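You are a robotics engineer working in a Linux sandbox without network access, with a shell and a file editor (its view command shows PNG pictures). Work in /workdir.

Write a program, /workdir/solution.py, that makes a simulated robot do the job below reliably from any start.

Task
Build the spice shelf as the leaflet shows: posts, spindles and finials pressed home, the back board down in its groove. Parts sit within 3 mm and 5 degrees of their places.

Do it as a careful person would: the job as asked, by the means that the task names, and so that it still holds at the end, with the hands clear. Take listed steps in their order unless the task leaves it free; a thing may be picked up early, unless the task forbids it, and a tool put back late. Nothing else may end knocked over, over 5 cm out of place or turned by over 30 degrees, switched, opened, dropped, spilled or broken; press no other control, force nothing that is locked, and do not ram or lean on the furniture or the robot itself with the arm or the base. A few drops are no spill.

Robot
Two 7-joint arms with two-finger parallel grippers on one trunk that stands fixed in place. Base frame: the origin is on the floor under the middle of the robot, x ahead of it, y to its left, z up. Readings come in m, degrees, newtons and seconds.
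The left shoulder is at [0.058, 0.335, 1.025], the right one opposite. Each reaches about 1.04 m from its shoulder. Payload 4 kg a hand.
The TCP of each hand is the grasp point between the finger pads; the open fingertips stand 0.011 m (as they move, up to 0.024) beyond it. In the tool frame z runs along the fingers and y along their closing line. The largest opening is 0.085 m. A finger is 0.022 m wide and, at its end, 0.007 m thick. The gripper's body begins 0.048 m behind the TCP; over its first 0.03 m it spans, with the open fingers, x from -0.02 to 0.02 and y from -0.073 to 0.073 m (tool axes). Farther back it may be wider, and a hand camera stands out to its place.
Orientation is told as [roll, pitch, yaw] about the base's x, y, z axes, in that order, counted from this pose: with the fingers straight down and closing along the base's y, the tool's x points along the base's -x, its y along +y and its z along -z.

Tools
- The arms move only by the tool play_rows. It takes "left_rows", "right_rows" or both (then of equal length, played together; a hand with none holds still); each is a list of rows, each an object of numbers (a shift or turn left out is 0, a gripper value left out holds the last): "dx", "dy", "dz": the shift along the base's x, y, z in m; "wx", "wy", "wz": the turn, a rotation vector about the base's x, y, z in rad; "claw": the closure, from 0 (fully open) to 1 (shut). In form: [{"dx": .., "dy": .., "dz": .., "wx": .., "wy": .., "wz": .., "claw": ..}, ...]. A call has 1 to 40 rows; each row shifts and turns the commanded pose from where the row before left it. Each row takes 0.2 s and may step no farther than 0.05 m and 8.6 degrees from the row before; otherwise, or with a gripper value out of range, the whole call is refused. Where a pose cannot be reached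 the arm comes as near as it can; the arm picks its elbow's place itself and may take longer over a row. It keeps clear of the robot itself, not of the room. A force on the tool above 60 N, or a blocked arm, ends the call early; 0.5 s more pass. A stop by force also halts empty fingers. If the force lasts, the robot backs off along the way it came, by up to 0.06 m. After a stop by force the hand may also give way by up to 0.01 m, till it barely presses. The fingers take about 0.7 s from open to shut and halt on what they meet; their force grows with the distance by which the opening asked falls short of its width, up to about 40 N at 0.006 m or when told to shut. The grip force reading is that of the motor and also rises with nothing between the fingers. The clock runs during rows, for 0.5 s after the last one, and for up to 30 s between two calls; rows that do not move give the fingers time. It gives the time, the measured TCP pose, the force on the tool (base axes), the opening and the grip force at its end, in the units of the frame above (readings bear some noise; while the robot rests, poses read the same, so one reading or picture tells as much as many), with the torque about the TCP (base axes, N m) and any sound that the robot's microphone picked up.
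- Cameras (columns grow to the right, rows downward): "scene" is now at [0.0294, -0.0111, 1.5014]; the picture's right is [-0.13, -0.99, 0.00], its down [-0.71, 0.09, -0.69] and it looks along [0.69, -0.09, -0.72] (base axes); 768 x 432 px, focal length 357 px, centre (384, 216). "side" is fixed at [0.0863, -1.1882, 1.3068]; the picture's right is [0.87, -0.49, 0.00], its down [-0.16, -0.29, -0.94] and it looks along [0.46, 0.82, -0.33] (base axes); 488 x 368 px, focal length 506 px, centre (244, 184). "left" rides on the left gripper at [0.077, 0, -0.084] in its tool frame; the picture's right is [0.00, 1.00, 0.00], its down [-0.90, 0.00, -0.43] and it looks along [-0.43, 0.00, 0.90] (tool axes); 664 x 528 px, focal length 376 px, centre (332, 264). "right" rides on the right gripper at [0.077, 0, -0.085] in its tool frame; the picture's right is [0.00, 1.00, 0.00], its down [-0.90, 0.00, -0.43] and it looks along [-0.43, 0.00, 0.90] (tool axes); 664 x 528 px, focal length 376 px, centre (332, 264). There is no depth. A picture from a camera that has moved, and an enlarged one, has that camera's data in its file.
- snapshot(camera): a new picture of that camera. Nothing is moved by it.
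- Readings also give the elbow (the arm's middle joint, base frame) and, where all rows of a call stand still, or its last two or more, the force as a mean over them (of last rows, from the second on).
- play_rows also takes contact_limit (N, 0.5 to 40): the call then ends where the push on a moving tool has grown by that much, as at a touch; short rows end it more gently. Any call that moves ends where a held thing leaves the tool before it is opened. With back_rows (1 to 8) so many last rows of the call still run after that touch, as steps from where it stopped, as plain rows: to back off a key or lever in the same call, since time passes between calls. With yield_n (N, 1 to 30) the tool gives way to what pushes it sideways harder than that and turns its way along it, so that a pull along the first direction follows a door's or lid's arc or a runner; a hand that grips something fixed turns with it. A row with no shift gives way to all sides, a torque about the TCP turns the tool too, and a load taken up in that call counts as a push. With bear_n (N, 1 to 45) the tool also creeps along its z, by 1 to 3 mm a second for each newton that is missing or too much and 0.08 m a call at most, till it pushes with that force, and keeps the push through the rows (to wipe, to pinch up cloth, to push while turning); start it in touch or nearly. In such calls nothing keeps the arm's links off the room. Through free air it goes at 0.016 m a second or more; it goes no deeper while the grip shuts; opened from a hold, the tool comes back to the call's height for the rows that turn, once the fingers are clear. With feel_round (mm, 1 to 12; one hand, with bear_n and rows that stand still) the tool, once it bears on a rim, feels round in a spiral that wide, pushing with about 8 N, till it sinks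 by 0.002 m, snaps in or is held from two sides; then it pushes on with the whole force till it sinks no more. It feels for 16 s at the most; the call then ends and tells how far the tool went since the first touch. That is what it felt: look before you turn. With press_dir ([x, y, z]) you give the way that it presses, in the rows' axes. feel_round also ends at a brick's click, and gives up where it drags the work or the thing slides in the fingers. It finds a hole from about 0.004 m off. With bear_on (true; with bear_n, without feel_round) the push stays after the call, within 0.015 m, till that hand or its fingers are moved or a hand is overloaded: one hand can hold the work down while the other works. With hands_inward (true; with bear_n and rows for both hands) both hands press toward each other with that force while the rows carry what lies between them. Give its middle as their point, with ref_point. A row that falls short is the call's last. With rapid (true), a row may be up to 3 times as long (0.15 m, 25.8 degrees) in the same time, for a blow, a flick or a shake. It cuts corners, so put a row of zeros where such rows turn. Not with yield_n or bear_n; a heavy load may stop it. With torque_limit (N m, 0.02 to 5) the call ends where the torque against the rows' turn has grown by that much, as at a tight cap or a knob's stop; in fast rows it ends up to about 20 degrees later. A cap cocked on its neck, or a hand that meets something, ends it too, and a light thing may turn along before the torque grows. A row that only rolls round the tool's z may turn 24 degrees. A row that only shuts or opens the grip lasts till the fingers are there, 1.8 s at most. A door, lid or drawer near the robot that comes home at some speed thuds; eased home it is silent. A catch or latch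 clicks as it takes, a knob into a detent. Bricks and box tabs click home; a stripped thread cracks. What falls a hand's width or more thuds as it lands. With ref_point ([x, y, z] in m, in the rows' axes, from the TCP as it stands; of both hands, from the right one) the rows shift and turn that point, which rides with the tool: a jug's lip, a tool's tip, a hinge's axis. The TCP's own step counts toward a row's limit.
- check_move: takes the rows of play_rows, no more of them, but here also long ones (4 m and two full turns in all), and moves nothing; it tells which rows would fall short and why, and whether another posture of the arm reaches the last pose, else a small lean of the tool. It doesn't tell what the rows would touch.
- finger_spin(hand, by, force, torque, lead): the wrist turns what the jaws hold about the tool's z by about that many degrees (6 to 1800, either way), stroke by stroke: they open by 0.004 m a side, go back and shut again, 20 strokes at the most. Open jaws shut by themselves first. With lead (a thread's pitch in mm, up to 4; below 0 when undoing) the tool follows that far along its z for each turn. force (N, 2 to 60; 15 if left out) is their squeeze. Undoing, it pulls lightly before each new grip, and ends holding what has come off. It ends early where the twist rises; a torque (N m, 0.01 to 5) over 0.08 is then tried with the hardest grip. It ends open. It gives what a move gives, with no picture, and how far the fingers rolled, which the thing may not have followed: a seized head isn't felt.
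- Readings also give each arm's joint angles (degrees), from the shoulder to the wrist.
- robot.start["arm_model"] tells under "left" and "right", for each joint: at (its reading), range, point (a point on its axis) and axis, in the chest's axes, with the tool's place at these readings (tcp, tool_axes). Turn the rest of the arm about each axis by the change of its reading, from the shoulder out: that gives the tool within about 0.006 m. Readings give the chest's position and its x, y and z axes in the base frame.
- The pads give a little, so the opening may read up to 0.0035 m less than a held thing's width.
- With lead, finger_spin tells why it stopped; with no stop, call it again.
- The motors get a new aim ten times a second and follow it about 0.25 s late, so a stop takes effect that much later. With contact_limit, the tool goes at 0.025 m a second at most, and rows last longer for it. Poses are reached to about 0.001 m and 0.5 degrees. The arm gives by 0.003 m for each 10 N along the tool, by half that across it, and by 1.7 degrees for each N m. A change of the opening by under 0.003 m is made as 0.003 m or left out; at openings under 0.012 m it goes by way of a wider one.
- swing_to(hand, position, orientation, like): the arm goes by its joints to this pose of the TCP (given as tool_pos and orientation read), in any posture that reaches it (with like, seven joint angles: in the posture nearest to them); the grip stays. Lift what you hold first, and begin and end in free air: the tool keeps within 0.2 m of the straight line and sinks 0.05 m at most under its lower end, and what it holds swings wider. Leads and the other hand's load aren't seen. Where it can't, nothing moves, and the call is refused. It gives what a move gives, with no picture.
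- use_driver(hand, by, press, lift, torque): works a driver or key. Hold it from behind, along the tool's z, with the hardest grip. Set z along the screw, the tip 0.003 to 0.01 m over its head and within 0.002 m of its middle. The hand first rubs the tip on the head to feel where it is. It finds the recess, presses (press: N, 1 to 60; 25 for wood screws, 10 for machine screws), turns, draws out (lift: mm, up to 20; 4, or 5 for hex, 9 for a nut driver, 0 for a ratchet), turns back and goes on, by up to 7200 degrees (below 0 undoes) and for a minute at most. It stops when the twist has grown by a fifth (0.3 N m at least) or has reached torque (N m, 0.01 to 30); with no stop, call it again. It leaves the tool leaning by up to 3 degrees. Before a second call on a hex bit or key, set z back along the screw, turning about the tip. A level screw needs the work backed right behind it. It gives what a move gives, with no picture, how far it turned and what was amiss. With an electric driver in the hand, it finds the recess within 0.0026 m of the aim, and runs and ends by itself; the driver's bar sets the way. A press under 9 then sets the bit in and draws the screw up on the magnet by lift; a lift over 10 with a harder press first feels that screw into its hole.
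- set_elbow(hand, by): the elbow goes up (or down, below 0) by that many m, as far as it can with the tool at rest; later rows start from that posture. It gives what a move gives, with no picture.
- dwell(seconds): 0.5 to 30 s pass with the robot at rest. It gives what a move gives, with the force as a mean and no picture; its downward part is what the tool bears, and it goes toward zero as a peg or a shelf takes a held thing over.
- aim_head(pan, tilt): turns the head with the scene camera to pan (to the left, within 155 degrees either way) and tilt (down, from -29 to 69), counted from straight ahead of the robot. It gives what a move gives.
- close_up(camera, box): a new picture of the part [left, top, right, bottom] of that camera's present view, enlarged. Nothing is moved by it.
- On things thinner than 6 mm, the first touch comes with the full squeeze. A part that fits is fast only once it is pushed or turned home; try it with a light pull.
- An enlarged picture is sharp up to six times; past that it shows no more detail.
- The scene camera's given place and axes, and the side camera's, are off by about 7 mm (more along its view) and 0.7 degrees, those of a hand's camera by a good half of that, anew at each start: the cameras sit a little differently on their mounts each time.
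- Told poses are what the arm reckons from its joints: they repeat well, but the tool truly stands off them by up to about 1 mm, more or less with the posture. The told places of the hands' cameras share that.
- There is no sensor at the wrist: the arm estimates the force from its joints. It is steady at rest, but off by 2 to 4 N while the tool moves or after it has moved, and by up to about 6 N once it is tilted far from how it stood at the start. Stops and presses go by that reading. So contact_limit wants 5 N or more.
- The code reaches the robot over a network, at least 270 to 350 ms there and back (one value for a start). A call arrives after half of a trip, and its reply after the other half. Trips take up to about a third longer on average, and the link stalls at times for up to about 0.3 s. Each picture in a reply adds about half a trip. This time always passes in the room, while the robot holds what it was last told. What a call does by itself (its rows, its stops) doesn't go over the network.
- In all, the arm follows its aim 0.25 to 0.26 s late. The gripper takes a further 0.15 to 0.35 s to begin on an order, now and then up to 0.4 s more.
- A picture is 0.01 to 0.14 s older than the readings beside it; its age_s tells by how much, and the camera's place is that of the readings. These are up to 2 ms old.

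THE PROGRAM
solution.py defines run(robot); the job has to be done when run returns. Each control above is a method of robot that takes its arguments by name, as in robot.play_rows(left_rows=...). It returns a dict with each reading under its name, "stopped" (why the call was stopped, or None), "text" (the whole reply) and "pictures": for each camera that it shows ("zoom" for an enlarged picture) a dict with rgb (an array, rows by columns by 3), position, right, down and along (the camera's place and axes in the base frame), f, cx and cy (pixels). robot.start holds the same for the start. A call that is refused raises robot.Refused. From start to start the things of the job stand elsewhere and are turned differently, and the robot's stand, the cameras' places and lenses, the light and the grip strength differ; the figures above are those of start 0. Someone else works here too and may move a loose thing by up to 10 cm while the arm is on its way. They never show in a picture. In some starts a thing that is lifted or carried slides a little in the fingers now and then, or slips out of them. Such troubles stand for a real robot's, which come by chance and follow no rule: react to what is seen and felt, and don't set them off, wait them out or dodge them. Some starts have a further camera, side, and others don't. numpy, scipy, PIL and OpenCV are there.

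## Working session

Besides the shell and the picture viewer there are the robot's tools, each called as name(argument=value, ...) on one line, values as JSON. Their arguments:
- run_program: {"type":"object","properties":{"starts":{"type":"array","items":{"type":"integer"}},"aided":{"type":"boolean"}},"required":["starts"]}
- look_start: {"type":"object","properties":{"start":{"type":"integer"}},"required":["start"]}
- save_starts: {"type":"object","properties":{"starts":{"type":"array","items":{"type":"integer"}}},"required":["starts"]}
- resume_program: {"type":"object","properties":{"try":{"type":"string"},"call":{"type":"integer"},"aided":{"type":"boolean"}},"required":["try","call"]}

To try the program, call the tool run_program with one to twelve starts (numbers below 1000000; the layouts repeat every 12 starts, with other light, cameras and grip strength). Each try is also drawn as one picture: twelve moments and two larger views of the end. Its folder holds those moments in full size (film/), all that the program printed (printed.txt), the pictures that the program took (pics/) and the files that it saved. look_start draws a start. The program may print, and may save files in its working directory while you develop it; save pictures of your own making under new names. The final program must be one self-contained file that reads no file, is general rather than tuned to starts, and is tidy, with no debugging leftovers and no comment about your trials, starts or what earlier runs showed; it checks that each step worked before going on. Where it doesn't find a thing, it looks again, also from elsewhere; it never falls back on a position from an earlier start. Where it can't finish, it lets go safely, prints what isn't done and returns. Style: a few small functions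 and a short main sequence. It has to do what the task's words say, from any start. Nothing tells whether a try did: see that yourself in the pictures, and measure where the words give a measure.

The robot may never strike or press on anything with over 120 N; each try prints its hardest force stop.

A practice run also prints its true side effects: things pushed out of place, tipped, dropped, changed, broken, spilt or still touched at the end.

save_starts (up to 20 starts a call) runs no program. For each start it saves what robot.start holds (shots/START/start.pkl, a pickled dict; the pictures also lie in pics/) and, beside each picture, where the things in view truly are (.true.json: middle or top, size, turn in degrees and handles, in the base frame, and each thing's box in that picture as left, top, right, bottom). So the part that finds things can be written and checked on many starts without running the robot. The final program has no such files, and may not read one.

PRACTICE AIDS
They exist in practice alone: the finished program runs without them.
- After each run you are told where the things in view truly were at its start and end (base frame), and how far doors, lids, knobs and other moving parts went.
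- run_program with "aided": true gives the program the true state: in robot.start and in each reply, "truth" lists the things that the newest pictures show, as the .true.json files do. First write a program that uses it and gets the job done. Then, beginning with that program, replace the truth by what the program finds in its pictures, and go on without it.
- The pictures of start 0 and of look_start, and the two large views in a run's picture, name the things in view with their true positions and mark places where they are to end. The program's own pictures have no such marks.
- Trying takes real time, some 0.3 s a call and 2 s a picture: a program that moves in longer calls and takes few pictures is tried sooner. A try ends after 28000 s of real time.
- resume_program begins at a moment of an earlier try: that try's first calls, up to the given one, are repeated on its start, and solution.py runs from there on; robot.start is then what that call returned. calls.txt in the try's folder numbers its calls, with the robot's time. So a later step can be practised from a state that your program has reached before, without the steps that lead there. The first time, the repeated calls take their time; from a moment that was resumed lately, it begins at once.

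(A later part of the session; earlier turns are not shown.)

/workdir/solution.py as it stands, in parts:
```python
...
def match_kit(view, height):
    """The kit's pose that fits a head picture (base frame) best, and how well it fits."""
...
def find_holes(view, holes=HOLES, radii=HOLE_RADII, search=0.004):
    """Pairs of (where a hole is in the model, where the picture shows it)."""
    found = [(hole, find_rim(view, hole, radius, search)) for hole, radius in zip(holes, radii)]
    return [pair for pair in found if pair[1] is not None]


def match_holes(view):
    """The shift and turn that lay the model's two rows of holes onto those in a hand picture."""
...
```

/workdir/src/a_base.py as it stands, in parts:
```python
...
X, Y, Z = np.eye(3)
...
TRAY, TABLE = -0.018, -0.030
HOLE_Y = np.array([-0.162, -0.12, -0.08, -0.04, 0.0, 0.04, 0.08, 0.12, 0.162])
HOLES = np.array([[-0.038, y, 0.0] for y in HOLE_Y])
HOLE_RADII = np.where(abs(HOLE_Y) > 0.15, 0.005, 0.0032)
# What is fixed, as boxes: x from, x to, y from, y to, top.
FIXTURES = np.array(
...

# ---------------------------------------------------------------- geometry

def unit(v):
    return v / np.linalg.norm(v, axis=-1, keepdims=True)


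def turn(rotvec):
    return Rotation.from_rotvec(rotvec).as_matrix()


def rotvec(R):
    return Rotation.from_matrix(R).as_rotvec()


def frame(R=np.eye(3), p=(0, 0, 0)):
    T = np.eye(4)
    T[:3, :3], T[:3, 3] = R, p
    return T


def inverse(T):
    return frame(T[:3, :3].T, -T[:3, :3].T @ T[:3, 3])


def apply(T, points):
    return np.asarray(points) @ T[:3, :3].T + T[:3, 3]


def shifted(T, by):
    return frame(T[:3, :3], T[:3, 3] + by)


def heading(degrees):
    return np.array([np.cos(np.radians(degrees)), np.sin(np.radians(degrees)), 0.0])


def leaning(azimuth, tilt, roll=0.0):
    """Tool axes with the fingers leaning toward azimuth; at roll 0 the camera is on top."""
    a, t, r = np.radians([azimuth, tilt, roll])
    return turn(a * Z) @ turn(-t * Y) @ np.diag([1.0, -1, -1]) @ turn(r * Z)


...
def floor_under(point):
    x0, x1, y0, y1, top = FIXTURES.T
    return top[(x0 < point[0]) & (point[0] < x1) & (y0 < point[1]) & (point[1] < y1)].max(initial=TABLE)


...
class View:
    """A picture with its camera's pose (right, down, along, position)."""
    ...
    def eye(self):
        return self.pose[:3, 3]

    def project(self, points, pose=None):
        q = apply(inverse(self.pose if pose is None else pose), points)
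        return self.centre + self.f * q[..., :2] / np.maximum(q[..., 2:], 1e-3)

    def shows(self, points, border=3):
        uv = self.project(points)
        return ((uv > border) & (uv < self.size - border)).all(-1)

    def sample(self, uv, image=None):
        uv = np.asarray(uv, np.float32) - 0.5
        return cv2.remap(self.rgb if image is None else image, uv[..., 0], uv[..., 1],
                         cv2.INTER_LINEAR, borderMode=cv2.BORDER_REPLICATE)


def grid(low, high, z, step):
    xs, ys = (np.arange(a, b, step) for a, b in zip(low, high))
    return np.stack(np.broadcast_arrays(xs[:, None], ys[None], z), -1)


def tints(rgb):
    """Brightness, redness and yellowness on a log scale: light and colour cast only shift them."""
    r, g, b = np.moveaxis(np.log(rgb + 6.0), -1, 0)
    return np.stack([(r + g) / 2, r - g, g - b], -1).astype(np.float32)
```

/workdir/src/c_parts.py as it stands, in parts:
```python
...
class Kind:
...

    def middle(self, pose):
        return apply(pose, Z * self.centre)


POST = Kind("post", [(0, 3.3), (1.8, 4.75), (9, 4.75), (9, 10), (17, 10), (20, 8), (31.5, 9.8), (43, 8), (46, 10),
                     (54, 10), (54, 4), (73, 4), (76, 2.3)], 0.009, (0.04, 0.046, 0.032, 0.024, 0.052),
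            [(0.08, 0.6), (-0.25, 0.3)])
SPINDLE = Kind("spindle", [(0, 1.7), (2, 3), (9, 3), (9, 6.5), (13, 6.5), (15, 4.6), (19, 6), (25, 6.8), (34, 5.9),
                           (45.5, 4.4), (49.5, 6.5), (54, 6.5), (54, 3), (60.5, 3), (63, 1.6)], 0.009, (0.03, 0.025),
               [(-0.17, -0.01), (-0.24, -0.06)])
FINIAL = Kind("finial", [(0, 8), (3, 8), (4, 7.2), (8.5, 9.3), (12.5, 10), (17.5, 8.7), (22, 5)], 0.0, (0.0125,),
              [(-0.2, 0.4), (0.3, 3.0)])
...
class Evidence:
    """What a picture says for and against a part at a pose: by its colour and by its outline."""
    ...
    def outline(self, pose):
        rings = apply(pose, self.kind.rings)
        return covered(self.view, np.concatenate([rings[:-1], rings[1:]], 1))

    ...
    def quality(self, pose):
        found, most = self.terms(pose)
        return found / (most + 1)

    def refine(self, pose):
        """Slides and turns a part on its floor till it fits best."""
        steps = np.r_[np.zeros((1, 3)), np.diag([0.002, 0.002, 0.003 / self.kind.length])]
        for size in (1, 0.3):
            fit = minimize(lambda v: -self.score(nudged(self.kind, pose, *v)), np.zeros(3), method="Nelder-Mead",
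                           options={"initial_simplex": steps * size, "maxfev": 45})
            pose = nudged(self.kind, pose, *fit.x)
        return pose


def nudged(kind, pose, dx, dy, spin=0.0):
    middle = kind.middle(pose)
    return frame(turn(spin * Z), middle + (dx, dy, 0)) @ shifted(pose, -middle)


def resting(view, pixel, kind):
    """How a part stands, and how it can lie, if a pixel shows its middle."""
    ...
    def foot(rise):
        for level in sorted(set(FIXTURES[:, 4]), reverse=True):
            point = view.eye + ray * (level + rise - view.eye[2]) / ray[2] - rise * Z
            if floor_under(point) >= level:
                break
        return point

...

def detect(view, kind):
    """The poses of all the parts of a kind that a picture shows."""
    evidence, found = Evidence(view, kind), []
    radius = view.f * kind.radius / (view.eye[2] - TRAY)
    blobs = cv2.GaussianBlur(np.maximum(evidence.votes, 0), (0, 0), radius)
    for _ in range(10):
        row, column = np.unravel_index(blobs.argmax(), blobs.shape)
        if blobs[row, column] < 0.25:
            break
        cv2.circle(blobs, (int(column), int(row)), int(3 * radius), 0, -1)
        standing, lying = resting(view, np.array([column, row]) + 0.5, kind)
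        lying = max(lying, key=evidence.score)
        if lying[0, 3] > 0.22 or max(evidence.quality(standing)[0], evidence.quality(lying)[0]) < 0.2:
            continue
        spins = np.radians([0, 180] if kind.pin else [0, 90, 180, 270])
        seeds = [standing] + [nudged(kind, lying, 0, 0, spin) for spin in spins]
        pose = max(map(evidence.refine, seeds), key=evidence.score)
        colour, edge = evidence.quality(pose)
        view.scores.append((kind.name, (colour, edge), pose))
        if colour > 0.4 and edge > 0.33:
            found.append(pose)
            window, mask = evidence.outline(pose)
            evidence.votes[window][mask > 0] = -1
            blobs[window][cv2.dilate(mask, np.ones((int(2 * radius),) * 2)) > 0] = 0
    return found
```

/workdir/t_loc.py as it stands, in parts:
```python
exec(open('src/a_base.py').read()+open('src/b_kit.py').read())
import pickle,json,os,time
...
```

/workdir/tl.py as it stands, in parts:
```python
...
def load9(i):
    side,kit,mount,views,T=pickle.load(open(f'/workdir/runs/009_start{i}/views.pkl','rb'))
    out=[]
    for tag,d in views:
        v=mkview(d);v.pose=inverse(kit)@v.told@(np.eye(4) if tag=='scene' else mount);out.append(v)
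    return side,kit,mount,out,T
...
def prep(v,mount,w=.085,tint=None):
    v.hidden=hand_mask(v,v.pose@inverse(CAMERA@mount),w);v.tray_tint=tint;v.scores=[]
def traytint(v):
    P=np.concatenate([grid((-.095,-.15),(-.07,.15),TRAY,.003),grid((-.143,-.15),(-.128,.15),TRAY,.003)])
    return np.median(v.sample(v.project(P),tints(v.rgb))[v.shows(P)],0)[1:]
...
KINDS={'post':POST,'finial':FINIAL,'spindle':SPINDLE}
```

View /tmp/m1.png

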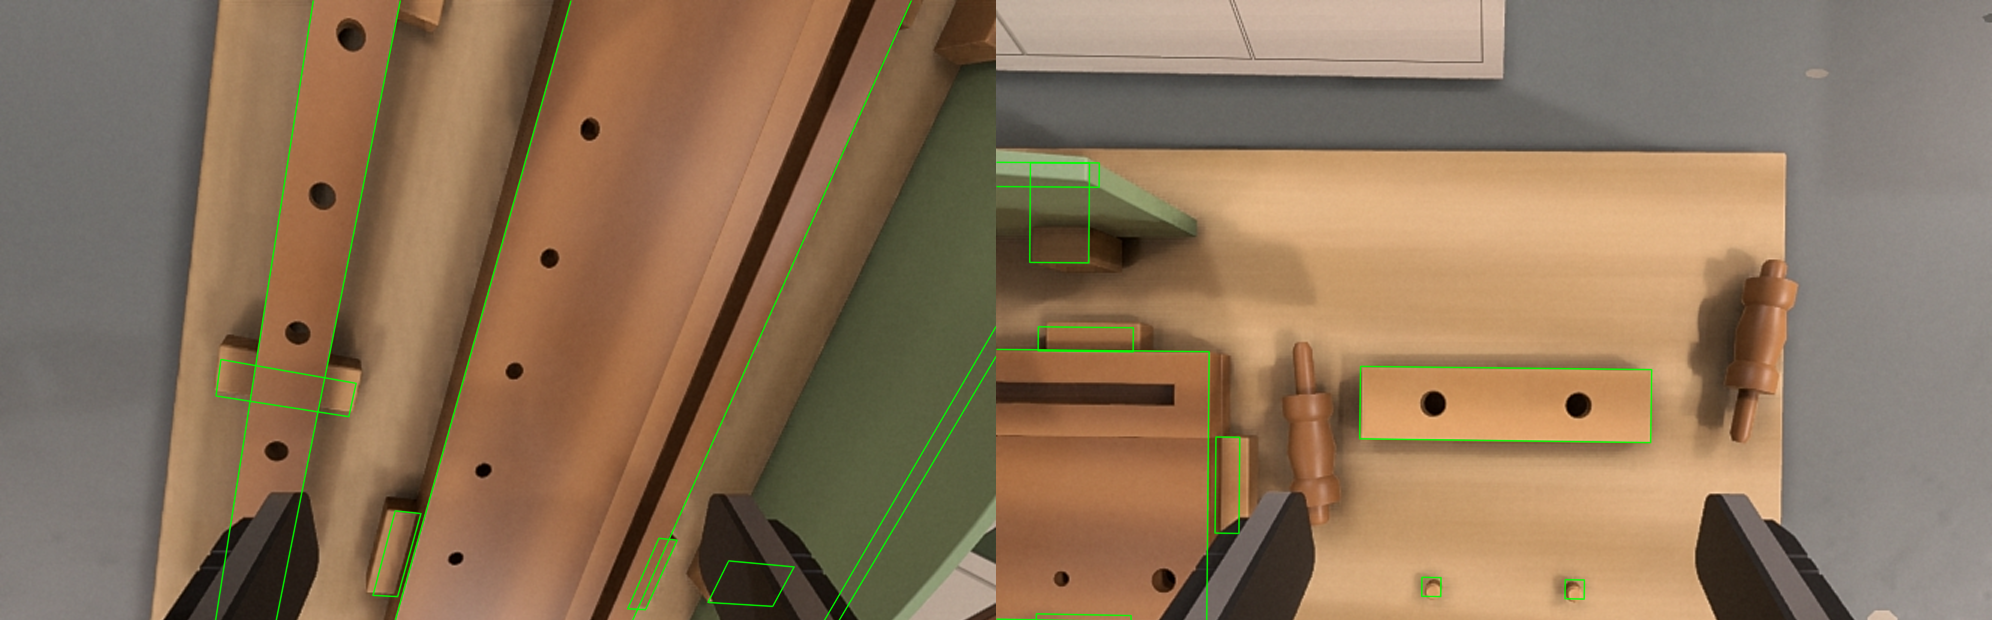

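```bash
cd /workdir && python3 - <<'E'
s=open('src/a_base.py').read()
i=s.index('# What is fixed');j=s.index('# ---------------------------------------------------------------- geometry')
s=s[:i]+'''SHOULDER, RAIL_THICKNESS, GROOVE_DEPTH = 0.045, 0.012, 0.008
RAIL_HOLES = HOLES * Y + RAIL_THICKNESS * Z
RAIL_RADII = np.where(abs(HOLE_Y) > 0.15, 0.0045, 0.0036)
RAIL_REST, RAIL_HOME = np.array([-0.11, 0, -0.006]), np.array([-0.038, 0, SHOULDER])
BOARD_REST, BOARD_HOME = np.array([0.11, 0, TRAY]), np.array([0.0375, 0, -GROOVE_DEPTH])
SPINDLE_RESTS = np.array([(-0.04, y, -0.006) for y in (0.232, 0.278, 0.324, 0.37)]
                         + [(0.035, y, -0.006) for y in (0.255, 0.301, 0.347)])
# Boxes as x from, x to, y from, y to, top. First those that a part can lie on: the shelf, the tray,
# the table and the holders. Then the pegs, the cleats and blocks, and the room for the leaflet.
FLOORS = np.array(
    [(-0.055, 0.055, -0.18, 0.18, 0), (-0.145, 0.145, -0.42, 0.42, TRAY), (-1, 1, -1, 1, TABLE),
     (0.02, 0.05, -0.36, -0.24, -0.006), (-0.055, -0.025, 0.21, 0.392, -0.006), (0.02, 0.05, 0.233, 0.369, -0.006)])
FIXTURES = np.r_[FLOORS, [(-0.045, -0.039, y - 0.003, y + 0.003, -0.009) for y in (-0.27, -0.33)],
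                 [(-0.068, 0.068, y - 0.023, y + 0.023, -0.006) for y in (-0.127, 0.127)],
                 [(-0.131, -0.089, y - 0.008, y + 0.008, 0.002) for y in (-0.06, 0.06)],
                 [(0.088, 0.132, y - 0.012, y + 0.012, 0.002) for y in (-0.12, 0.12)],
                 [(-0.02, 0.02, -0.194, 0.194, -0.006)],
                 [(x, 0.5, -0.33, 0.33, top) for x, top in ((0.165, 0.03), (0.185, 0.09), (0.21, 0.25))]]


'''+s[j:]
s=s.replace("x0, x1, y0, y1, top = FIXTURES.T","x0, x1, y0, y1, top = FLOORS.T")
open('src/a_base.py','w').write(s)

s=open('src/c_parts.py').read()
s=s.replace("FIXTURES[:, 4]","FLOORS[:, 4]")
i=s.index('def detect(')
s=s[:i]+'''def detect(evidence):
    """The poses of all the parts of a kind that a picture shows."""
    view, kind, found = evidence.view, evidence.kind, []
    radius = view.f * kind.radius / (view.eye[2] - TRAY)
    tried = np.zeros(evidence.votes.shape, np.uint8)
    for _ in range(10):
        blobs = cv2.GaussianBlur(np.maximum(evidence.votes, 0), (0, 0), radius) * (tried == 0)
        row, column = np.unravel_index(blobs.argmax(), blobs.shape)
        if blobs[row, column] < 0.25:
            break
        cv2.circle(tried, (int(column), int(row)), int(3 * radius), 1, -1)
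        standing, lying = resting(view, np.array([column, row]) + 0.5, kind)
        lying = max(lying, key=evidence.score)
        if lying[0, 3] > 0.2 or max(evidence.quality(standing)[0], evidence.quality(lying)[0]) < 0.2:
            continue
        spins = np.radians([0, 180] if kind.pin else [0, 90, 180, 270])
        seeds = [standing] + [nudged(kind, lying, 0, 0, spin) for spin in spins]
        pose = max(map(evidence.refine, seeds), key=evidence.score)
        if evidence.accepts(pose):
            found.append(pose)
            evidence.blank(pose)
    return found
'''
s=s.replace('''    def refine(self, pose):''','''    def accepts(self, pose):
        colour, edge = self.quality(pose)
        print('      q', self.kind.name, mm(self.kind.middle(pose)), pose[:3, 2].round(2), round(colour, 2), round(edge, 2)) #dev
        return colour > 0.4 and edge > 0.33 and self.view.shows(self.kind.middle(pose), border=15)

    def blank(self, pose):
        """Takes a part that is accounted for out of the picture."""
        window, mask = self.outline(pose)
        self.votes[window][cv2.dilate(mask, np.ones((5, 5))) > 0] = 0

    def refine(self, pose):''')
s=s.replace('''    def middle(self, pose):''','''    def boxes(self):
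        """Boxes in the part's frame that take it in: x from, x to, y from, y to, z from, z to."""
        r, pin = self.radius, 0.0045
        return [(-r, r, -r, r, self.pin, min(self.pin + SHOULDER, self.length)), (-pin, pin, -pin, pin, 0, self.length)]

    def middle(self, pose):''')
open('src/c_parts.py','w').write(s)
E
cat > src/d_arm.py <<'E'

# ---------------------------------------------------------------- one arm

UPPER_ARM, FOREARM, WRIST_TO_TCP = 0.4208, 0.3143, 0.3095
REACH, OPEN = 0.727, 0.085
CAMERA = frame(np.array([[0, -0.9029, -0.43], [1, 0, 0], [0, -0.43, 0.9029]]), (0.077, 0, -0.0845))
TOOL_DOWN = np.diag([-1.0, 1, -1])


def wrapped(angle):
    return (angle + np.pi) % (2 * np.pi) - np.pi


def fingertip(width):
    return np.interp(width, [0, 0.02, 0.04, 0.06, OPEN], [0.024, 0.0235, 0.0218, 0.0182, 0.011])


def hand_balls(width):
    """Balls (x, y, z, radius) in the tool's frame that take in the hand; the larger ones with room to spare."""
    h, tip = width / 2, fingertip(width)
    half = [(x, y, tip, 0) for x in np.linspace(-0.011, 0.011, 4) for y in (h, h + 0.007)]
    half += [(x, h + 0.0065, tip - z, 0.0065) for x in (-0.0055, 0.0055) for z in (0.011, 0.019, 0.027, 0.035)]
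    half += [(0, h + 0.014, tip - 0.05, 0.017), (0, max(0.035, h + 0.012), tip - 0.072, 0.024), (0, 0.035, -0.08, 0.024),
             (0, 0.013, -0.07, 0.022), (0.055, 0.027, -0.152, 0.028)]
    middle = [(0, 0, -0.105, 0.044), (-0.04, 0, -0.097, 0.03), (0.08, 0, -0.092, 0.03)]
    middle += [(0, 0, -z, 0.055) for z in np.arange(0.15, 0.34, 0.045)]
    return np.r_[half, np.multiply(half, (1, -1, 1, 1)), middle]


def hand_mask(view, tool, width):
    """The pixels of a hand's own picture that its fingers may cover."""
    mask, balls = np.zeros(view.rgb.shape[:2], np.uint8), hand_balls(width)
    balls = balls[(balls[:, 2] > -0.075)]
    points = apply(tool, balls[:, :3])
    for point, uv, radius in zip(points, view.project(points), balls[:, 3]):
        size = view.f * max(radius, 0.002) / np.linalg.norm(point - view.eye)
        cv2.circle(mask, (int(uv[0]), int(uv[1])), int(1.2 * size), 1, -1)
    return mask > 0


def sighting(point, R, distance):
    """The tool's pose, with axes R, in which the hand camera looks at a point from that far."""
    camera = frame(R) @ CAMERA
    return frame(R, point - camera[:3, 3] - camera[:3, 2] * distance)


class Arm:
    """Moves one arm and takes its pictures, all in the kit's frame."""

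    def __init__(self, robot, side, kit):
        self.robot, self.side, self.kit = robot, side, kit
        self.sign = 1 if side == "left" else -1
        self.reading = robot.start
        self.mount = np.eye(4)
        self.tray_tint = None
        self.heard = ""
        self.base_shoulder = np.add(robot.start["chest position"], robot.start["arm_model"][side]["point"][1])
        self.base_aim = self.base_pose

    def read(self, name):
        return np.array(self.reading[f"{self.side}_{name}"])

    @property
    def base_pose(self):
        R = Rotation.from_euler("xyz", self.read("orientation"), degrees=True).as_matrix()
        return frame(R @ TOOL_DOWN, self.read("tool_pos"))

    @property
    def pose(self):
        return inverse(self.kit) @ self.base_pose

    @property
    def aim(self):
        """Where the tool would be with no load on it."""
        return inverse(self.kit) @ self.base_aim

    @property
    def shoulder(self):
        return apply(inverse(self.kit), self.base_shoulder)

    @property
    def force(self):
        return self.read("ft_force") @ self.kit[:3, :3]

    @property
    def width(self):
        return float(self.read("grip_width"))

    @property
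    def rest(self):
        """A pose beside the kit, out of the other arm's way."""
        azimuth = self.bearing(np.zeros(3)) + 25 * self.sign
        return frame(leaning(azimuth, 0), (self.shoulder + 0.38 * heading(azimuth)) * (1, 1, 0) + 0.28 * Z)

    def bearing(self, point):
        out = point - self.shoulder
        return np.degrees(np.arctan2(out[1], out[0]))

    def strain(self, poses):
        """How awkward each pose is for the arm; infinite where it is out of reach."""
        x, z = poses[..., :3, 0], poses[..., :3, 2]
        reach = poses[..., :3, 3] - WRIST_TO_TCP * z - self.shoulder
        far = np.linalg.norm(reach, axis=-1)
        ahead = reach / far[..., None]
        across = unit(np.cross(Z, ahead))
        bend = np.clip((far ** 2 + FOREARM ** 2 - UPPER_ARM ** 2) / (2 * far * FOREARM), -1, 1)[..., None]
        forearm = ahead * bend - np.cross(ahead, across) * np.sqrt(1 - bend ** 2)
        pitch = (forearm * z).sum(-1)
        neutral = -across + ((across * z).sum(-1) / (1.001 + pitch))[..., None] * (forearm + z)
        roll = abs(np.degrees(np.arctan2((x * neutral).sum(-1), (poses[..., :3, 1] * neutral).sum(-1))))
        cost = (np.maximum(far - 0.69, 0) / 0.03) ** 2 + (np.maximum(0.42 - far, 0) / 0.1) ** 2 + (roll / 130) ** 4
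        return np.where((far < REACH) & (far > 0.3) & (pitch > -0.25) & (roll < 150), cost, np.inf)

    def within_reach(self, T):
        """The pose, drawn level toward the shoulder as far as the arm's length calls for."""
        reach = T[:3, 3] - WRIST_TO_TCP * T[:3, 2] - self.shoulder
        most = np.sqrt(max(REACH ** 2 - reach[2] ** 2, 0.01))
        return shifted(T, reach * (1, 1, 0) * min(most / np.hypot(*reach[:2]) - 1, 0))

    def roll_of(self, T):
        """The tool's lean, and its turn from the camera pointing away from the shoulder."""
        axis = np.cross(-Z, T[:3, 2])
        lean = axis * np.arccos(np.clip(-T[2, 2], -1, 1)) / max(np.linalg.norm(axis), 1e-9)
        camera, out = turn(-lean) @ T[:3, 0], T[:3, 3] - WRIST_TO_TCP * T[:3, 2] - self.shoulder
        bearing = np.arctan2(out[1], out[0])
        return lean, bearing + wrapped(np.arctan2(camera[1], camera[0]) - bearing)

    def line(self, start, end, speed):
        """Poses 0.2 s apart from start to end; the wrist never rolls past its stop."""
        (lean0, yaw0), (lean1, yaw1) = self.roll_of(start), self.roll_of(end)
        if np.linalg.norm(rotvec(start[:3, :3].T @ end[:3, :3])) < 0.6:
            yaw1 = yaw0 + wrapped(yaw1 - yaw0)
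        shift = end[:3, 3] - start[:3, 3]
        angle = np.linalg.norm(lean1 - lean0) + abs(yaw1 - yaw0)
        steps = int(np.ceil(max(np.linalg.norm(shift) / (0.2 * speed), angle / 0.14, 1e-6)))
        return [frame(turn(lean0 + s * (lean1 - lean0)) @ leaning(np.degrees(yaw0 + s * (yaw1 - yaw0)), 0),
                      start[:3, 3] + s * shift) for s in np.arange(1, steps + 1) / steps]

    def call(self, rows, **options):
        self.reading = self.robot.play_rows(**{f"{self.side}_rows": rows}, **options)
        self.heard += self.reading["text"]

    def play(self, poses, loaded=False, **options):
        """Follows the poses; False if the robot stopped on the way. Unless the tool ends loaded,
        the next move is reckoned from where it came to rest."""
        for first in range(0, len(poses), 40):
            path = [self.base_aim] + [self.kit @ T for T in poses[first:first + 40]]
            steps = (np.r_[b[:3, 3] - a[:3, 3], rotvec(b[:3, :3] @ a[:3, :3].T)] for a, b in zip(path, path[1:]))
            self.call([dict(zip(("dx", "dy", "dz", "wx", "wy", "wz"), step.tolist())) for step in steps], **options)
            self.base_aim = path[-1]
            if self.reading["stopped"]:
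                break
        show(self, '    play') #dev
        if self.reading["stopped"] or not loaded:
            self.base_aim = self.base_pose
        return not self.reading["stopped"]

    def move(self, *targets, speed=0.15, **options):
        poses = [self.aim]
        for target in targets:
            poses += self.line(poses[-1], target, speed)
        return self.play(poses[1:] + poses[-1:] * 2, **options)

    def grip(self, width):
        self.call([{"claw": float(np.clip(1 - width / OPEN, 0, 1))}])
        show(self, '    grip') #dev

    def swing(self, target):
        """Goes to a pose in free air by the joints, and ends with the elbow up."""
        T = self.kit @ target
        out = T[:3, 3] - self.base_shoulder
        like = [-self.sign * float(np.degrees(np.arctan2(out[1], out[0]))), 20, 0, 85, 0, 75, 0]
        angles = Rotation.from_matrix(T[:3, :3] @ TOOL_DOWN).as_euler("xyz", degrees=True)
        self.reading = self.robot.swing_to(hand=self.side, position=T[:3, 3].tolist(),
                                           orientation=angles.tolist(), like=like)
        self.base_aim = self.base_pose
        show(self, '    swing') #dev

    def look(self, at=None, zoom=2.0):
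        """A picture of the hand camera, enlarged round a point if one is given."""
        if at is None:
            reply = self.robot.snapshot(camera=self.side)
            view = View(reply["pictures"][self.side])
        else:
            lens = self.robot.start["pictures"][self.side]
            q = apply(inverse(self.pose @ CAMERA @ self.mount), at)
            size = np.array(lens["rgb"].shape[1::-1])
            half = size / (2 * zoom)
            middle = np.clip((lens["cx"], lens["cy"]) + lens["f"] * q[:2] / q[2], half, size - half)
            reply = self.robot.close_up(camera=self.side, box=np.r_[middle - half, middle + half].tolist())
            view = View(reply["pictures"]["zoom"])
        view.told[:3, 3] = self.read("tool_pos") + view.told[:3, :3] @ CAMERA[:3, :3].T @ CAMERA[:3, 3]
        view.pose = inverse(self.kit) @ view.told @ self.mount
        view.hidden, view.tray_tint = hand_mask(view, self.pose, self.width), self.tray_tint
        record(self, view, reply) #dev
        return view

    def adjust(self, sightings):
        """Fits the kit's pose and the camera's mount to the holes that some pictures show."""
        def poses(v):
            return self.kit @ frame(turn(v[3] * Z), v[:3]), frame(turn(v[7:]), v[4:7])

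        def misses(v):
            kit, mount = poses(v)
            pixels = [view.project(holes, inverse(kit) @ view.told @ mount) - uv for view, holes, uv in sightings]
            return np.r_[np.concatenate(pixels).ravel() / 0.4, v[4:7] / 0.004, v[7:] / 0.005]

        self.kit, self.mount = poses(least_squares(misses, np.zeros(10), x_scale=1e-3, loss="soft_l1").x)
        print('  adjust', [len(s[1]) for s in sightings], self.kit[:3, 3], np.degrees(rotvec(self.kit[:3, :3]))[2].round(2), mm(self.mount[:3, 3])) #dev
E
cat > src/e_plan.py <<'E'

# ---------------------------------------------------------------- room, holds and ways

class Part:
    """Something on the bench: a turned part of some kind, the rail or the back board."""

    def __init__(self, pose, boxes, kind=None):
        self.pose, self.boxes, self.kind, self.built = pose, np.array(boxes), kind, False

    def balls(self):
        """Balls along the part's lower edges, in its own frame."""
        edges = [np.linspace(*np.reshape(box, (3, 2)).T, 12) for box in self.boxes]
        points = np.concatenate([np.stack(np.meshgrid(e[::11, 0], e[:, 1] if self.kind is None else e[::11, 1],
                                                      e[:1, 2] if self.kind is None else e[::2, 2]), -1).reshape(-1, 3)
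                                 for e in edges])
        return np.c_[points, np.zeros(len(points))]


GROUND = Part(np.eye(4), np.insert(FIXTURES, 4, -0.3, axis=1))


def room(poses, balls, parts):
    """For each pose, how near the balls that it carries come to the parts and the fixtures."""
    points = (balls[:, :3] @ poses[:, :3, :3].transpose(0, 2, 1) + poses[:, None, :3, 3]).astype(np.float32)
    least = np.full(len(poses), 0.05)
    for part in [GROUND] + parts:
        local = np.moveaxis(apply(inverse(part.pose).astype(np.float32), points), -1, 0)
        for box in part.boxes.astype(np.float32).reshape(-1, 3, 2):
            out = [np.maximum(low - axis, axis - high) for axis, (low, high) in zip(local, box)]
            distance = np.sqrt(sum(np.maximum(o, 0) ** 2 for o in out)) + np.minimum(np.max(out, 0), 0)
            least = np.minimum(least, (distance - balls[:, 3]).min(1))
    return least


class Holds:
    """Ways to hold a part: the tool's poses in the part's frame with a cost for each, the width
    of the grip and the opening before it. spins are the turns that leave the part as it was."""

    def __init__(self, rated, width, opening, spins=(0,)):
        self.poses, self.costs = np.array([pose for pose, _ in rated]), np.array([cost for _, cost in rated])
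        self.width, self.opening = width, opening
        self.spins = np.array([frame(turn(spin * Z)) for spin in np.radians(spins)])


def pinch(point, along, closing, width, aside, inset):
    """The tool's pose that has a point on its pads, aside of their middle and inset from their tips."""
    R = np.stack([np.cross(closing, along), closing, along], 1)
    return frame(R, point - R @ (aside, 0, fingertip(width) - inset))


PAD_SPOTS = [(0, 0.012), (0, 0.008), (0, 0.005), (0.003, 0.008), (-0.003, 0.008),
             (0.005, 0.0055), (-0.005, 0.0055), (0.007, 0.0035), (-0.007, 0.0035)]


def side_holds(kind):
    width, rated = 2 * kind.radius, []
    for angle, flip, (rank, grip), (aside, inset) in itertools.product(
            np.radians(np.arange(0, 151, 10)), (1, -1), enumerate(kind.grips), PAD_SPOTS):
        along = -np.sin(angle) * X - np.cos(angle) * Z
        rated.append((pinch(grip * Z, along, flip * Y, width, aside, inset), 0.3 * rank + (0.006 / inset) ** 2))
    return Holds(rated, width, width + 0.011, range(0, 360, 10))


def end_holds(kind):
    rated = [(pinch(kind.length / 2 * Z, X, flip * Z, kind.length, aside, inset), 1.5 + (0.006 / inset) ** 2)
             for flip in (1, -1) for aside, inset in PAD_SPOTS]
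    return Holds(rated, kind.length, min(kind.length + 0.012, OPEN), range(0, 360, 10))


def best_spins(arm, pose, holds, parts, wanted=True):
    """For each hold on a part at a pose, the cost of the easiest pose of the tool, and that pose."""
    tools = pose @ holds.spins[None] @ holds.poses[:, None]
    down, slant = -tools[..., 2, 2], abs(tools[..., 2, 1])
    costs = np.full(down.shape, np.inf)
    open_to = (down > 0.45) & (slant < 0.27) & np.reshape(wanted, (-1, 1))
    raised = tools[open_to] + np.pad(0.05 * Z[:, None], ((0, 1), (3, 0)))
    costs[open_to] = np.maximum(arm.strain(tools[open_to]), arm.strain(raised))
    costs += 1.5 * (1 - down) + (slant / 0.2) ** 2
    open_to = np.isfinite(costs)
    if open_to.any():
        closed = hand_balls(holds.width)
        gap = room(tools[open_to], np.r_[hand_balls(holds.opening), closed[closed[:, 3] == 0]], parts)
        costs[open_to] += np.where(gap > 0.001, 0.0015 / np.maximum(gap, 0.001), np.inf)
    return costs.min(1), tools[np.arange(len(tools)), costs.argmin(1)]


class Plan:
    """The cheapest way for an arm to take a part to one of some goals; each goal has a cost of its own."""

    def __init__(self, arm, part, holds, goals, others):
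        self.arm, self.part, self.holds, self.cost = arm, part, holds, np.inf
        picking, picks = best_spins(arm, part.pose, holds, others)
        for goal, extra in goals if np.isfinite(picking).any() else []:
            placing, places = best_spins(arm, goal, holds, others, np.isfinite(picking))
            costs = holds.costs + picking + placing + extra
            if costs.min() < self.cost:
                self.cost, self.goal = costs.min(), goal
                self.pick, self.place = picks[costs.argmin()], places[costs.argmin()]


def cheapest(plans):
    plan = min(plans, key=lambda plan: plan.cost, default=None)
    return plan if plan and np.isfinite(plan.cost) else None


def way(arm, target, balls, parts):
    """The lowest way to a target that keeps clear of things: straight up, across, straight down."""
    start = arm.pose
    for height in np.arange(min(start[2, 3], target[2, 3]), 0.35, 0.01):
        up, over = (shifted(T, Z * max(height - T[2, 3], 0)) for T in (start, target))
        if room(np.array([arm.within_reach(T) for T in [up] + arm.line(up, over, 0.05)]), balls, parts).min() > 0.012:
            break
    return [arm.within_reach(T) for T in arm.line(start, up, 0.1) + arm.line(up, over, 0.18) + arm.line(over, target, 0.1)]
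E
cat > src/f_steps.py <<'E'

# ---------------------------------------------------------------- the job

class Unfinished(Exception):
    """A step could not be done."""


LOOKOUTS = [np.array([x, y, TRAY]) for x, y in ((-0.01, -0.3), (-0.19, -0.2), (-0.19, 0.1), (-0.01, 0), (-0.01, 0.3),
                                                  (-0.19, 0.38), (-0.12, -0.48), (0.1, -0.2), (0.1, 0.2))]


class Bench:
    """The two arms, and what is known of the parts."""

    def __init__(self, robot):
        _, kit = match_kit(View(robot.start["pictures"]["scene"]), 0.77)
        self.arms, self.busy = [Arm(robot, side, kit) for side in ("left", "right")], None
        self.rail = Part(frame(p=RAIL_REST), [(-0.01, 0.01, -0.176, 0.176, 0, RAIL_THICKNESS)])
        self.board = Part(frame(p=BOARD_REST), [(-0.004, 0.004, -y, y, 0, top)
                                                for y, top in ((0.165, 0.072), (0.125, 0.083), (0.07, 0.088))])
        self.parts = [self.rail, self.board] + [Part(SPINDLE.standing(p), SPINDLE.boxes(), SPINDLE) for p in SPINDLE_RESTS]
        for arm in self.arms:
            arm.swing(arm.rest)

    def others(self, part):
        return [other for other in self.parts if other is not part]

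    def loose(self, kind):
        return [part for part in self.parts if part.kind is kind and not part.built]

    def use(self, arm):
        """Sends the other arm aside, and gauges this one's camera at its first use."""
        if self.busy not in (None, arm):
            self.travel(self.busy, self.busy.rest)
        self.busy = arm
        if arm and arm.tray_tint is None:
            self.calibrate(arm)

    def travel(self, arm, target, load=None, hold=None):
        balls = hand_balls(arm.width)
        if load:
            balls = np.r_[balls, np.c_[apply(hold, load.balls()[:, :3]), load.balls()[:, 3]]]
        poses = way(arm, target, balls, self.others(load))
        return arm.play(poses + poses[-1:] * 2)

    def viewpoint(self, arm, point, distance):
        """The cost and the pose of the best look straight down on a point."""
        poses = np.array([sighting(point, leaning(arm.bearing(point) + swing, tilt), distance)
                          for tilt in (25, 32, 40, 48) for swing in (0, -30, 30, -60, 60)])
        costs = arm.strain(poses) + 0.1 * np.arange(len(poses))
        costs[room(poses, hand_balls(OPEN), self.parts) < 0.012] = np.inf
        return costs.min(), poses[costs.argmin()]

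    def look_down(self, point, distance):
        """Brings a hand's camera over a point; the arm, or None if neither gets there."""
        costs = [self.viewpoint(arm, point, distance)[0] + 1.5 * (arm is not self.busy)
                 + 3 * np.linalg.norm(point - arm.shoulder) for arm in self.arms]
        if not np.isfinite(min(costs)):
            return None
        arm = self.arms[int(np.argmin(costs))]
        self.use(arm)
        self.travel(arm, self.viewpoint(arm, point, distance)[1])
        return arm

    def calibrate(self, arm):
        """Finds the kit and the camera's mount exactly, from the shelf's holes seen from three sides."""
        point, sightings = np.array([-0.045, 0.03 * arm.sign, 0]), []
        for swing, tilt, distance in ((0, 22, 0.27), (75, 25, 0.21), (-75, 25, 0.21)):
            self.travel(arm, sighting(point, leaning(arm.bearing(point) + swing, tilt), distance))
            view = arm.look()
            if not sightings:
                arm.kit = arm.kit @ match_holes(view)
                view.pose = inverse(arm.kit) @ view.told
                tray = grid((-0.095, -0.15), (-0.07, 0.15), TRAY, 0.003)
                arm.tray_tint = np.median(view.sample(view.project(tray), tints(view.rgb))[view.shows(tray)], 0)[1:]
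            holes, seen = np.array(find_holes(view, search=0.014)).transpose(1, 0, 2)
            sightings.append((view, holes, view.project(seen)))
            arm.adjust(sightings)
        for other in self.arms:
            if other.tray_tint is None:
                other.kit = arm.kit

    def evidence(self, view, kind, sought=None):
        evidence = Evidence(view, kind)
        for part in self.others(sought):
            if part.kind is kind:
                evidence.blank(part.pose)
        return evidence

    def search(self, kind, near, count=1):
        """Looks over the bench, beginning near a point, till it knows of so many loose parts of a kind."""
        for point in [near] + sorted(LOOKOUTS, key=lambda point: np.linalg.norm(point - near)):
            if len(self.loose(kind)) >= count:
                return
            arm = self.look_down(point, 0.3)
            if arm:
                arm.grip(OPEN) if arm.width < 0.07 else None
                view = arm.look()
                for each in {kind, FINIAL, POST}:
                    found = [Part(pose, each.boxes(), each) for pose in detect(self.evidence(view, each))]
                    self.parts += found
        if len(self.loose(kind)) < count:
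            raise Unfinished(f"a {kind.name} can't be found")

    def locate(self, part, view, guess):
        """Updates a part's pose from a picture, or forgets a part that isn't there."""
        evidence = self.evidence(view, part.kind, part)
        if guess and evidence.accepts(pose := evidence.refine(part.pose)):
            part.pose = pose
        elif poses := detect(evidence):
            part.pose = min(poses, key=lambda T: np.linalg.norm(T[:3, 3] - part.pose[:3, 3]))
        else:
            self.parts.remove(part)
        return part in self.parts

    def inspect(self, part):
        """A close look from straight above; False if the part isn't there."""
        middle = part.kind.middle(part.pose)
        arm = self.look_down(middle, 0.19) or self.look_down(middle, 0.26)
        return self.locate(part, arm.look(middle), guess=False) if arm else True

    def staging(self, part, seat):
        """Free places on the tray where a part can be laid, each with the cost of building it in from there."""
        kind, others = part.kind, self.others(part)
        spots = np.array([frame(p=p) for p in grid((-0.1, -0.37), (0.11, 0.38), TRAY + 0.045, 0.01).reshape(-1, 3)])
        ring = np.array([np.r_[r * heading(a) - 0.039 * Z, 0] for a in range(0, 360, 15) for r in (0.01, 0.02, 0.03, 0.04)])
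        free = spots[room(spots, ring, others) > 0.0055][:, :3, 3] - 0.045 * Z
        goals = []
        for arm in self.arms:
            spot = min(free, key=lambda p: abs(np.linalg.norm(p - arm.shoulder) - 0.65) + 0.3 * abs(p[1] - part.pose[1, 3]))
            for swing in range(-90, 91, 30):
                pose = kind.lying(spot, arm.bearing(spot) + 180 + swing)
                goals.append((pose, Plan(arm, Part(pose, part.boxes, kind), side_holds(kind), [(seat, 0)], others).cost))
        return [goal for goal in goals if np.isfinite(goal[1])]

    def plan(self, kind, seat):
        """How to build in one of the loose parts, or else how to lay one so that this can be done."""
        pairs = list(itertools.product(self.arms, sorted(self.loose(kind), key=lambda part: abs(part.pose[1, 3] - seat[1, 3]))[:2]))
        plan = cheapest(Plan(arm, part, side_holds(kind), [(seat, 0.5 * (arm is not self.busy))], self.others(part))
                        for arm, part in pairs)
        if plan is None or plan.cost > 8:
            plans = [plan] if plan else []
            for part in {part for _, part in pairs}:
                goals = [(pose, cost + 1) for pose, cost in self.staging(part, seat)]
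                plans += [Plan(arm, part, holds, goals, self.others(part))
                          for arm in self.arms for holds in (side_holds(kind), end_holds(kind))]
            plan = cheapest(plans)
        return plan

    def take(self, plan):
        """Grips a part where the camera shows it to be. Gives its pose in the tool's frame, or None."""
        arm, part, planned = plan.arm, plan.part, plan.part.pose
        self.use(arm)
        arm.grip(plan.holds.opening)
        self.travel(arm, shifted(plan.pick, 0.05 * Z))
        if not self.locate(part, arm.look(), guess=True):
            return None
        change = part.pose @ inverse(planned)
        shift = part.kind.middle(part.pose) - part.kind.middle(planned)
        print('  shift', mm(shift), np.degrees(rotvec(change[:3, :3])).round(1)) #dev
        if np.linalg.norm(shift) > 0.005 or part.pose[:3, 2] @ planned[:3, 2] < 0.98:
            return None
        tool = change @ plan.pick if part.pose[2, 2] < 0.5 else shifted(plan.pick, shift)
        arm.move(shifted(tool, 0.03 * Z), speed=0.1)
        arm.move(tool, contact_limit=10)
        arm.grip(0)
        if abs(arm.width - plan.holds.width) < 0.003:
            return centred(inverse(arm.pose) @ part.pose, inverse(plan.pick) @ planned)
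        arm.grip(plan.holds.opening)
        return None

    def lay(self, plan, hold):
        arm, part = plan.arm, plan.part
        tool = placed(plan, hold)
        self.travel(arm, shifted(tool, 0.015 * Z), part, hold)
        arm.move(tool, contact_limit=6)
        arm.grip(plan.holds.opening)
        part.pose = arm.pose @ hold
        part.pose = part.kind.lying(part.kind.middle(plan.goal) - part.kind.radius * Z, np.degrees(np.arctan2(*plan.goal[1::-1, 2])))

    def press(self, plan, hold):
        """Sets a held part over its hole and presses it till it snaps home."""
        arm, part = plan.arm, plan.part
        tool = placed(plan, hold)
        self.travel(arm, shifted(tool, 0.025 * Z - 0.018 * unit(tool[:3, 0] * (1, 1, 0))), part, hold)
        view = arm.look()
        arm.look(apply(arm.pose @ hold, part.kind.centre * Z), 2.5) #dev
        errors = [seen - hole for hole, seen in find_holes(view) if np.linalg.norm(hole - tool[:3, 3]) < 0.14]
        print('  holes', mm(errors).tolist()) #dev
        if errors:
            tool = shifted(tool, np.median(errors, 0))
        arm.move(shifted(tool, 0.016 * Z), speed=0.05)
        arm.heard = ""
        arm.move(shifted(tool, -0.006 * Z), contact_limit=7)
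        print('  touch', mm(arm.pose[:3, 3] - tool[:3, 3])) #dev
        if "snap" not in arm.heard:
            arm.call([{}] * 10, bear_n=28, feel_round=3, press_dir=[0, 0, -1])
            arm.base_aim = arm.base_pose
            show(arm, '    feel') #dev
        print('  pressed', mm(arm.pose[:3, 3] - tool[:3, 3]), 'snap' in arm.heard) #dev
        arm.look(apply(arm.pose @ hold, part.kind.centre * Z), 2.5) #dev
        part.built, part.pose = True, plan.goal
        arm.grip(plan.holds.opening)

    def install(self, kind, seat):
        near = LOOKOUTS[0]
        for _ in range(8):
            self.search(kind, near)
            plan = self.plan(kind, seat)
            if plan is None:
                raise Unfinished(f"no {kind.name} can be gripped")
            showplan(plan, seat) #dev
            near = kind.middle(plan.part.pose)
            hold = self.take(plan)
            if hold is None:
                continue
            if plan.goal is seat:
                self.press(plan, hold)
                return
            self.lay(plan, hold)
        raise Unfinished(f"a {kind.name} won't go in")


def centred(seen, planned):
    """A part's pose in the tool's frame once the pads have lined it up between them."""
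    return frame(planned[:3, :3], seen[:3, 3] * (1, 0, 1) + planned[:3, 3] * Y)


def placed(plan, hold):
    """The tool's pose that has the held part at its goal."""
    return plan.place @ inverse(plan.pick) @ plan.pick @ frame() if False else frame(
        plan.place[:3, :3], plan.goal[:3, 3] - plan.place[:3, :3] @ hold[:3, 3])
E
cat > src/dev.py <<'E'


import sys, os, pickle, time
np.set_printoptions(precision=4,suppress=True,linewidth=170)
_run='runs' in os.getcwd()
_out=open('log.txt','w') if _run else sys.stdout
def print(*a,**k):
    __import__('builtins').print(*a,**k,file=_out,flush=True)
def mm(v): return np.round(np.array(v)*1000,1)
def show(a,tag=''):
    r=a.reading
    extra=[l for l in r['text'].split('\n') if not l.startswith(('left_','right_','chest','head','clock','left joints','right joints'))]
    print(tag,a.side[0],'t',r['clock'],'p',mm(a.pose[:3,3]),'off',mm(a.pose[:3,3]-a.aim[:3,3]),np.degrees(rotvec(a.pose[:3,:3]@a.aim[:3,:3].T)).round(1),'F',a.force.round(1),'w',round(a.width*1000,1),'q',a.read('joint angles').round().astype(int),*extra)
_n=[0]
def record(a,v,reply):
    _n[0]+=1
    d=dict(v.__dict__);d['rgb']=d['rgb'].astype(np.uint8)
    T=reply.get('truth') or []
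    os.makedirs('v',exist_ok=True);pickle.dump((d,a.side,a.kit,a.mount,a.pose,a.width,T),open('v/%03d.pkl'%_n[0],'wb'))
    near=[t for t in T if any(k in t['name'] for k in('post','finial','spindle','rail','back')) and np.linalg.norm(np.array(t['centre'])-a.base_pose[:3,3])<.06]
    print('    view',_n[0],*['| %s %s tilt %s'%(t['name'].split()[-1],mm(apply(inverse(a.kit),t['centre'])).round().astype(int),t['tilt']) for t in near])
def desc(T):
    z=T[:3,2];x=T[:3,0];return 'p%s tilt %.0f az %.0f cam az %.0f z %.1f'%(mm(T[:3,3]).round().astype(int),np.degrees(np.arccos(np.clip(-z[2],-1,1))),np.degrees(np.arctan2(z[1],z[0])),np.degrees(np.arctan2(x[1],x[0])),x[2])
def showplan(p,seat):
    k=p.part.kind
    print('PLAN',k.name if k else 'flat',p.arm.side,'direct' if p.goal is seat else 'relay','w%.0f'%(p.holds.width*1e3),'cost %.1f'%p.cost,'part',mm(p.part.pose[:3,3]).round(),p.part.pose[:3,2].round(2),'\n   pick',desc(p.pick),'| place',desc(p.place),'| hold',mm((inverse(p.pick)@p.part.pose)[:3,3]))
E
cat > build.sh <<'E'
#!/bin/bash
cd /workdir; cat src/[a-z]_*.py src/dev.py "$@" > solution.py; python3 -m py_compile solution.py
E
cat > /tmp/t.py <<'E'
exec(open('/workdir/tl.py').read())
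class Fake:
    def __init__(s,i): s.start=pickle.load(open(f'/workdir/shots/{i}/start.pkl','rb'))
_p=print
for i in range(12):
    side,kit,mount,V,T=load9(i);tt=traytint(V[2])
    b=Bench.__new__(Bench);rb=Fake(i);b.arms=[Arm(rb,s,kit) for s in('left','right')];b.busy=b.arms[side=='right']
    b.rail = Part(frame(p=RAIL_REST), [(-0.01, 0.01, -0.176, 0.176, 0, RAIL_THICKNESS)])
    b.board = Part(frame(p=BOARD_REST), [(-0.004, 0.004, -y, y, 0, top) for y, top in ((0.165, 0.072), (0.125, 0.083), (0.07, 0.088))])
    b.parts=[b.rail,b.board]+[Part(SPINDLE.standing(p), SPINDLE.boxes(), SPINDLE) for p in SPINDLE_RESTS]
    print=lambda *a,**k:None
    for v in (V[7],V[6],V[5]):
        prep(v,mount,tint=tt)
        for k in (POST,FINIAL): b.parts+=[Part(P,k.boxes(),k) for P in detect(b.evidence(v,k))]
    print=_p;print('=====',i,len(b.loose(POST)),len(b.loose(FINIAL)))
    pickle.dump([(p.kind.name,p.pose) for p in b.parts if p.kind in(POST,FINIAL)],open(f'/tmp/lay{i}.pkl','wb'))
E
python3 /tmp/t.py
cat >> tl.py <<'E'
class Fake:
    def __init__(s,i): s.start=pickle.load(open(f'/workdir/shots/{i}/start.pkl','rb'))
def fakebench(i):
    side,kit,mount,views,T=pickle.load(open(f'/workdir/runs/009_start{i}/views.pkl','rb'))
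    b=Bench.__new__(Bench);rb=Fake(i);b.arms=[Arm(rb,s,kit) for s in('left','right')];b.busy=b.arms[side=='right']
    b.rail = Part(frame(p=RAIL_REST), [(-0.01, 0.01, -0.176, 0.176, 0, RAIL_THICKNESS)])
    b.board = Part(frame(p=BOARD_REST), [(-0.004, 0.004, -y, y, 0, top) for y, top in ((0.165, 0.072), (0.125, 0.083), (0.07, 0.088))])
    b.parts=[b.rail,b.board]+[Part(SPINDLE.standing(p), SPINDLE.boxes(), SPINDLE) for p in SPINDLE_RESTS]
    b.parts+=[Part(P,KINDS[n].boxes(),KINDS[n]) for n,P in pickle.load(open(f'/workdir/lay/lay{i}.pkl','rb'))]
    return b
E
mkdir -p lay; cp /tmp/lay*.pkl lay/
cat > tplan.py <<'E'
exec(open('/workdir/tl.py').read())
for i in map(int,sys.argv[2:]):
    b=fakebench(i);print('=====',i)
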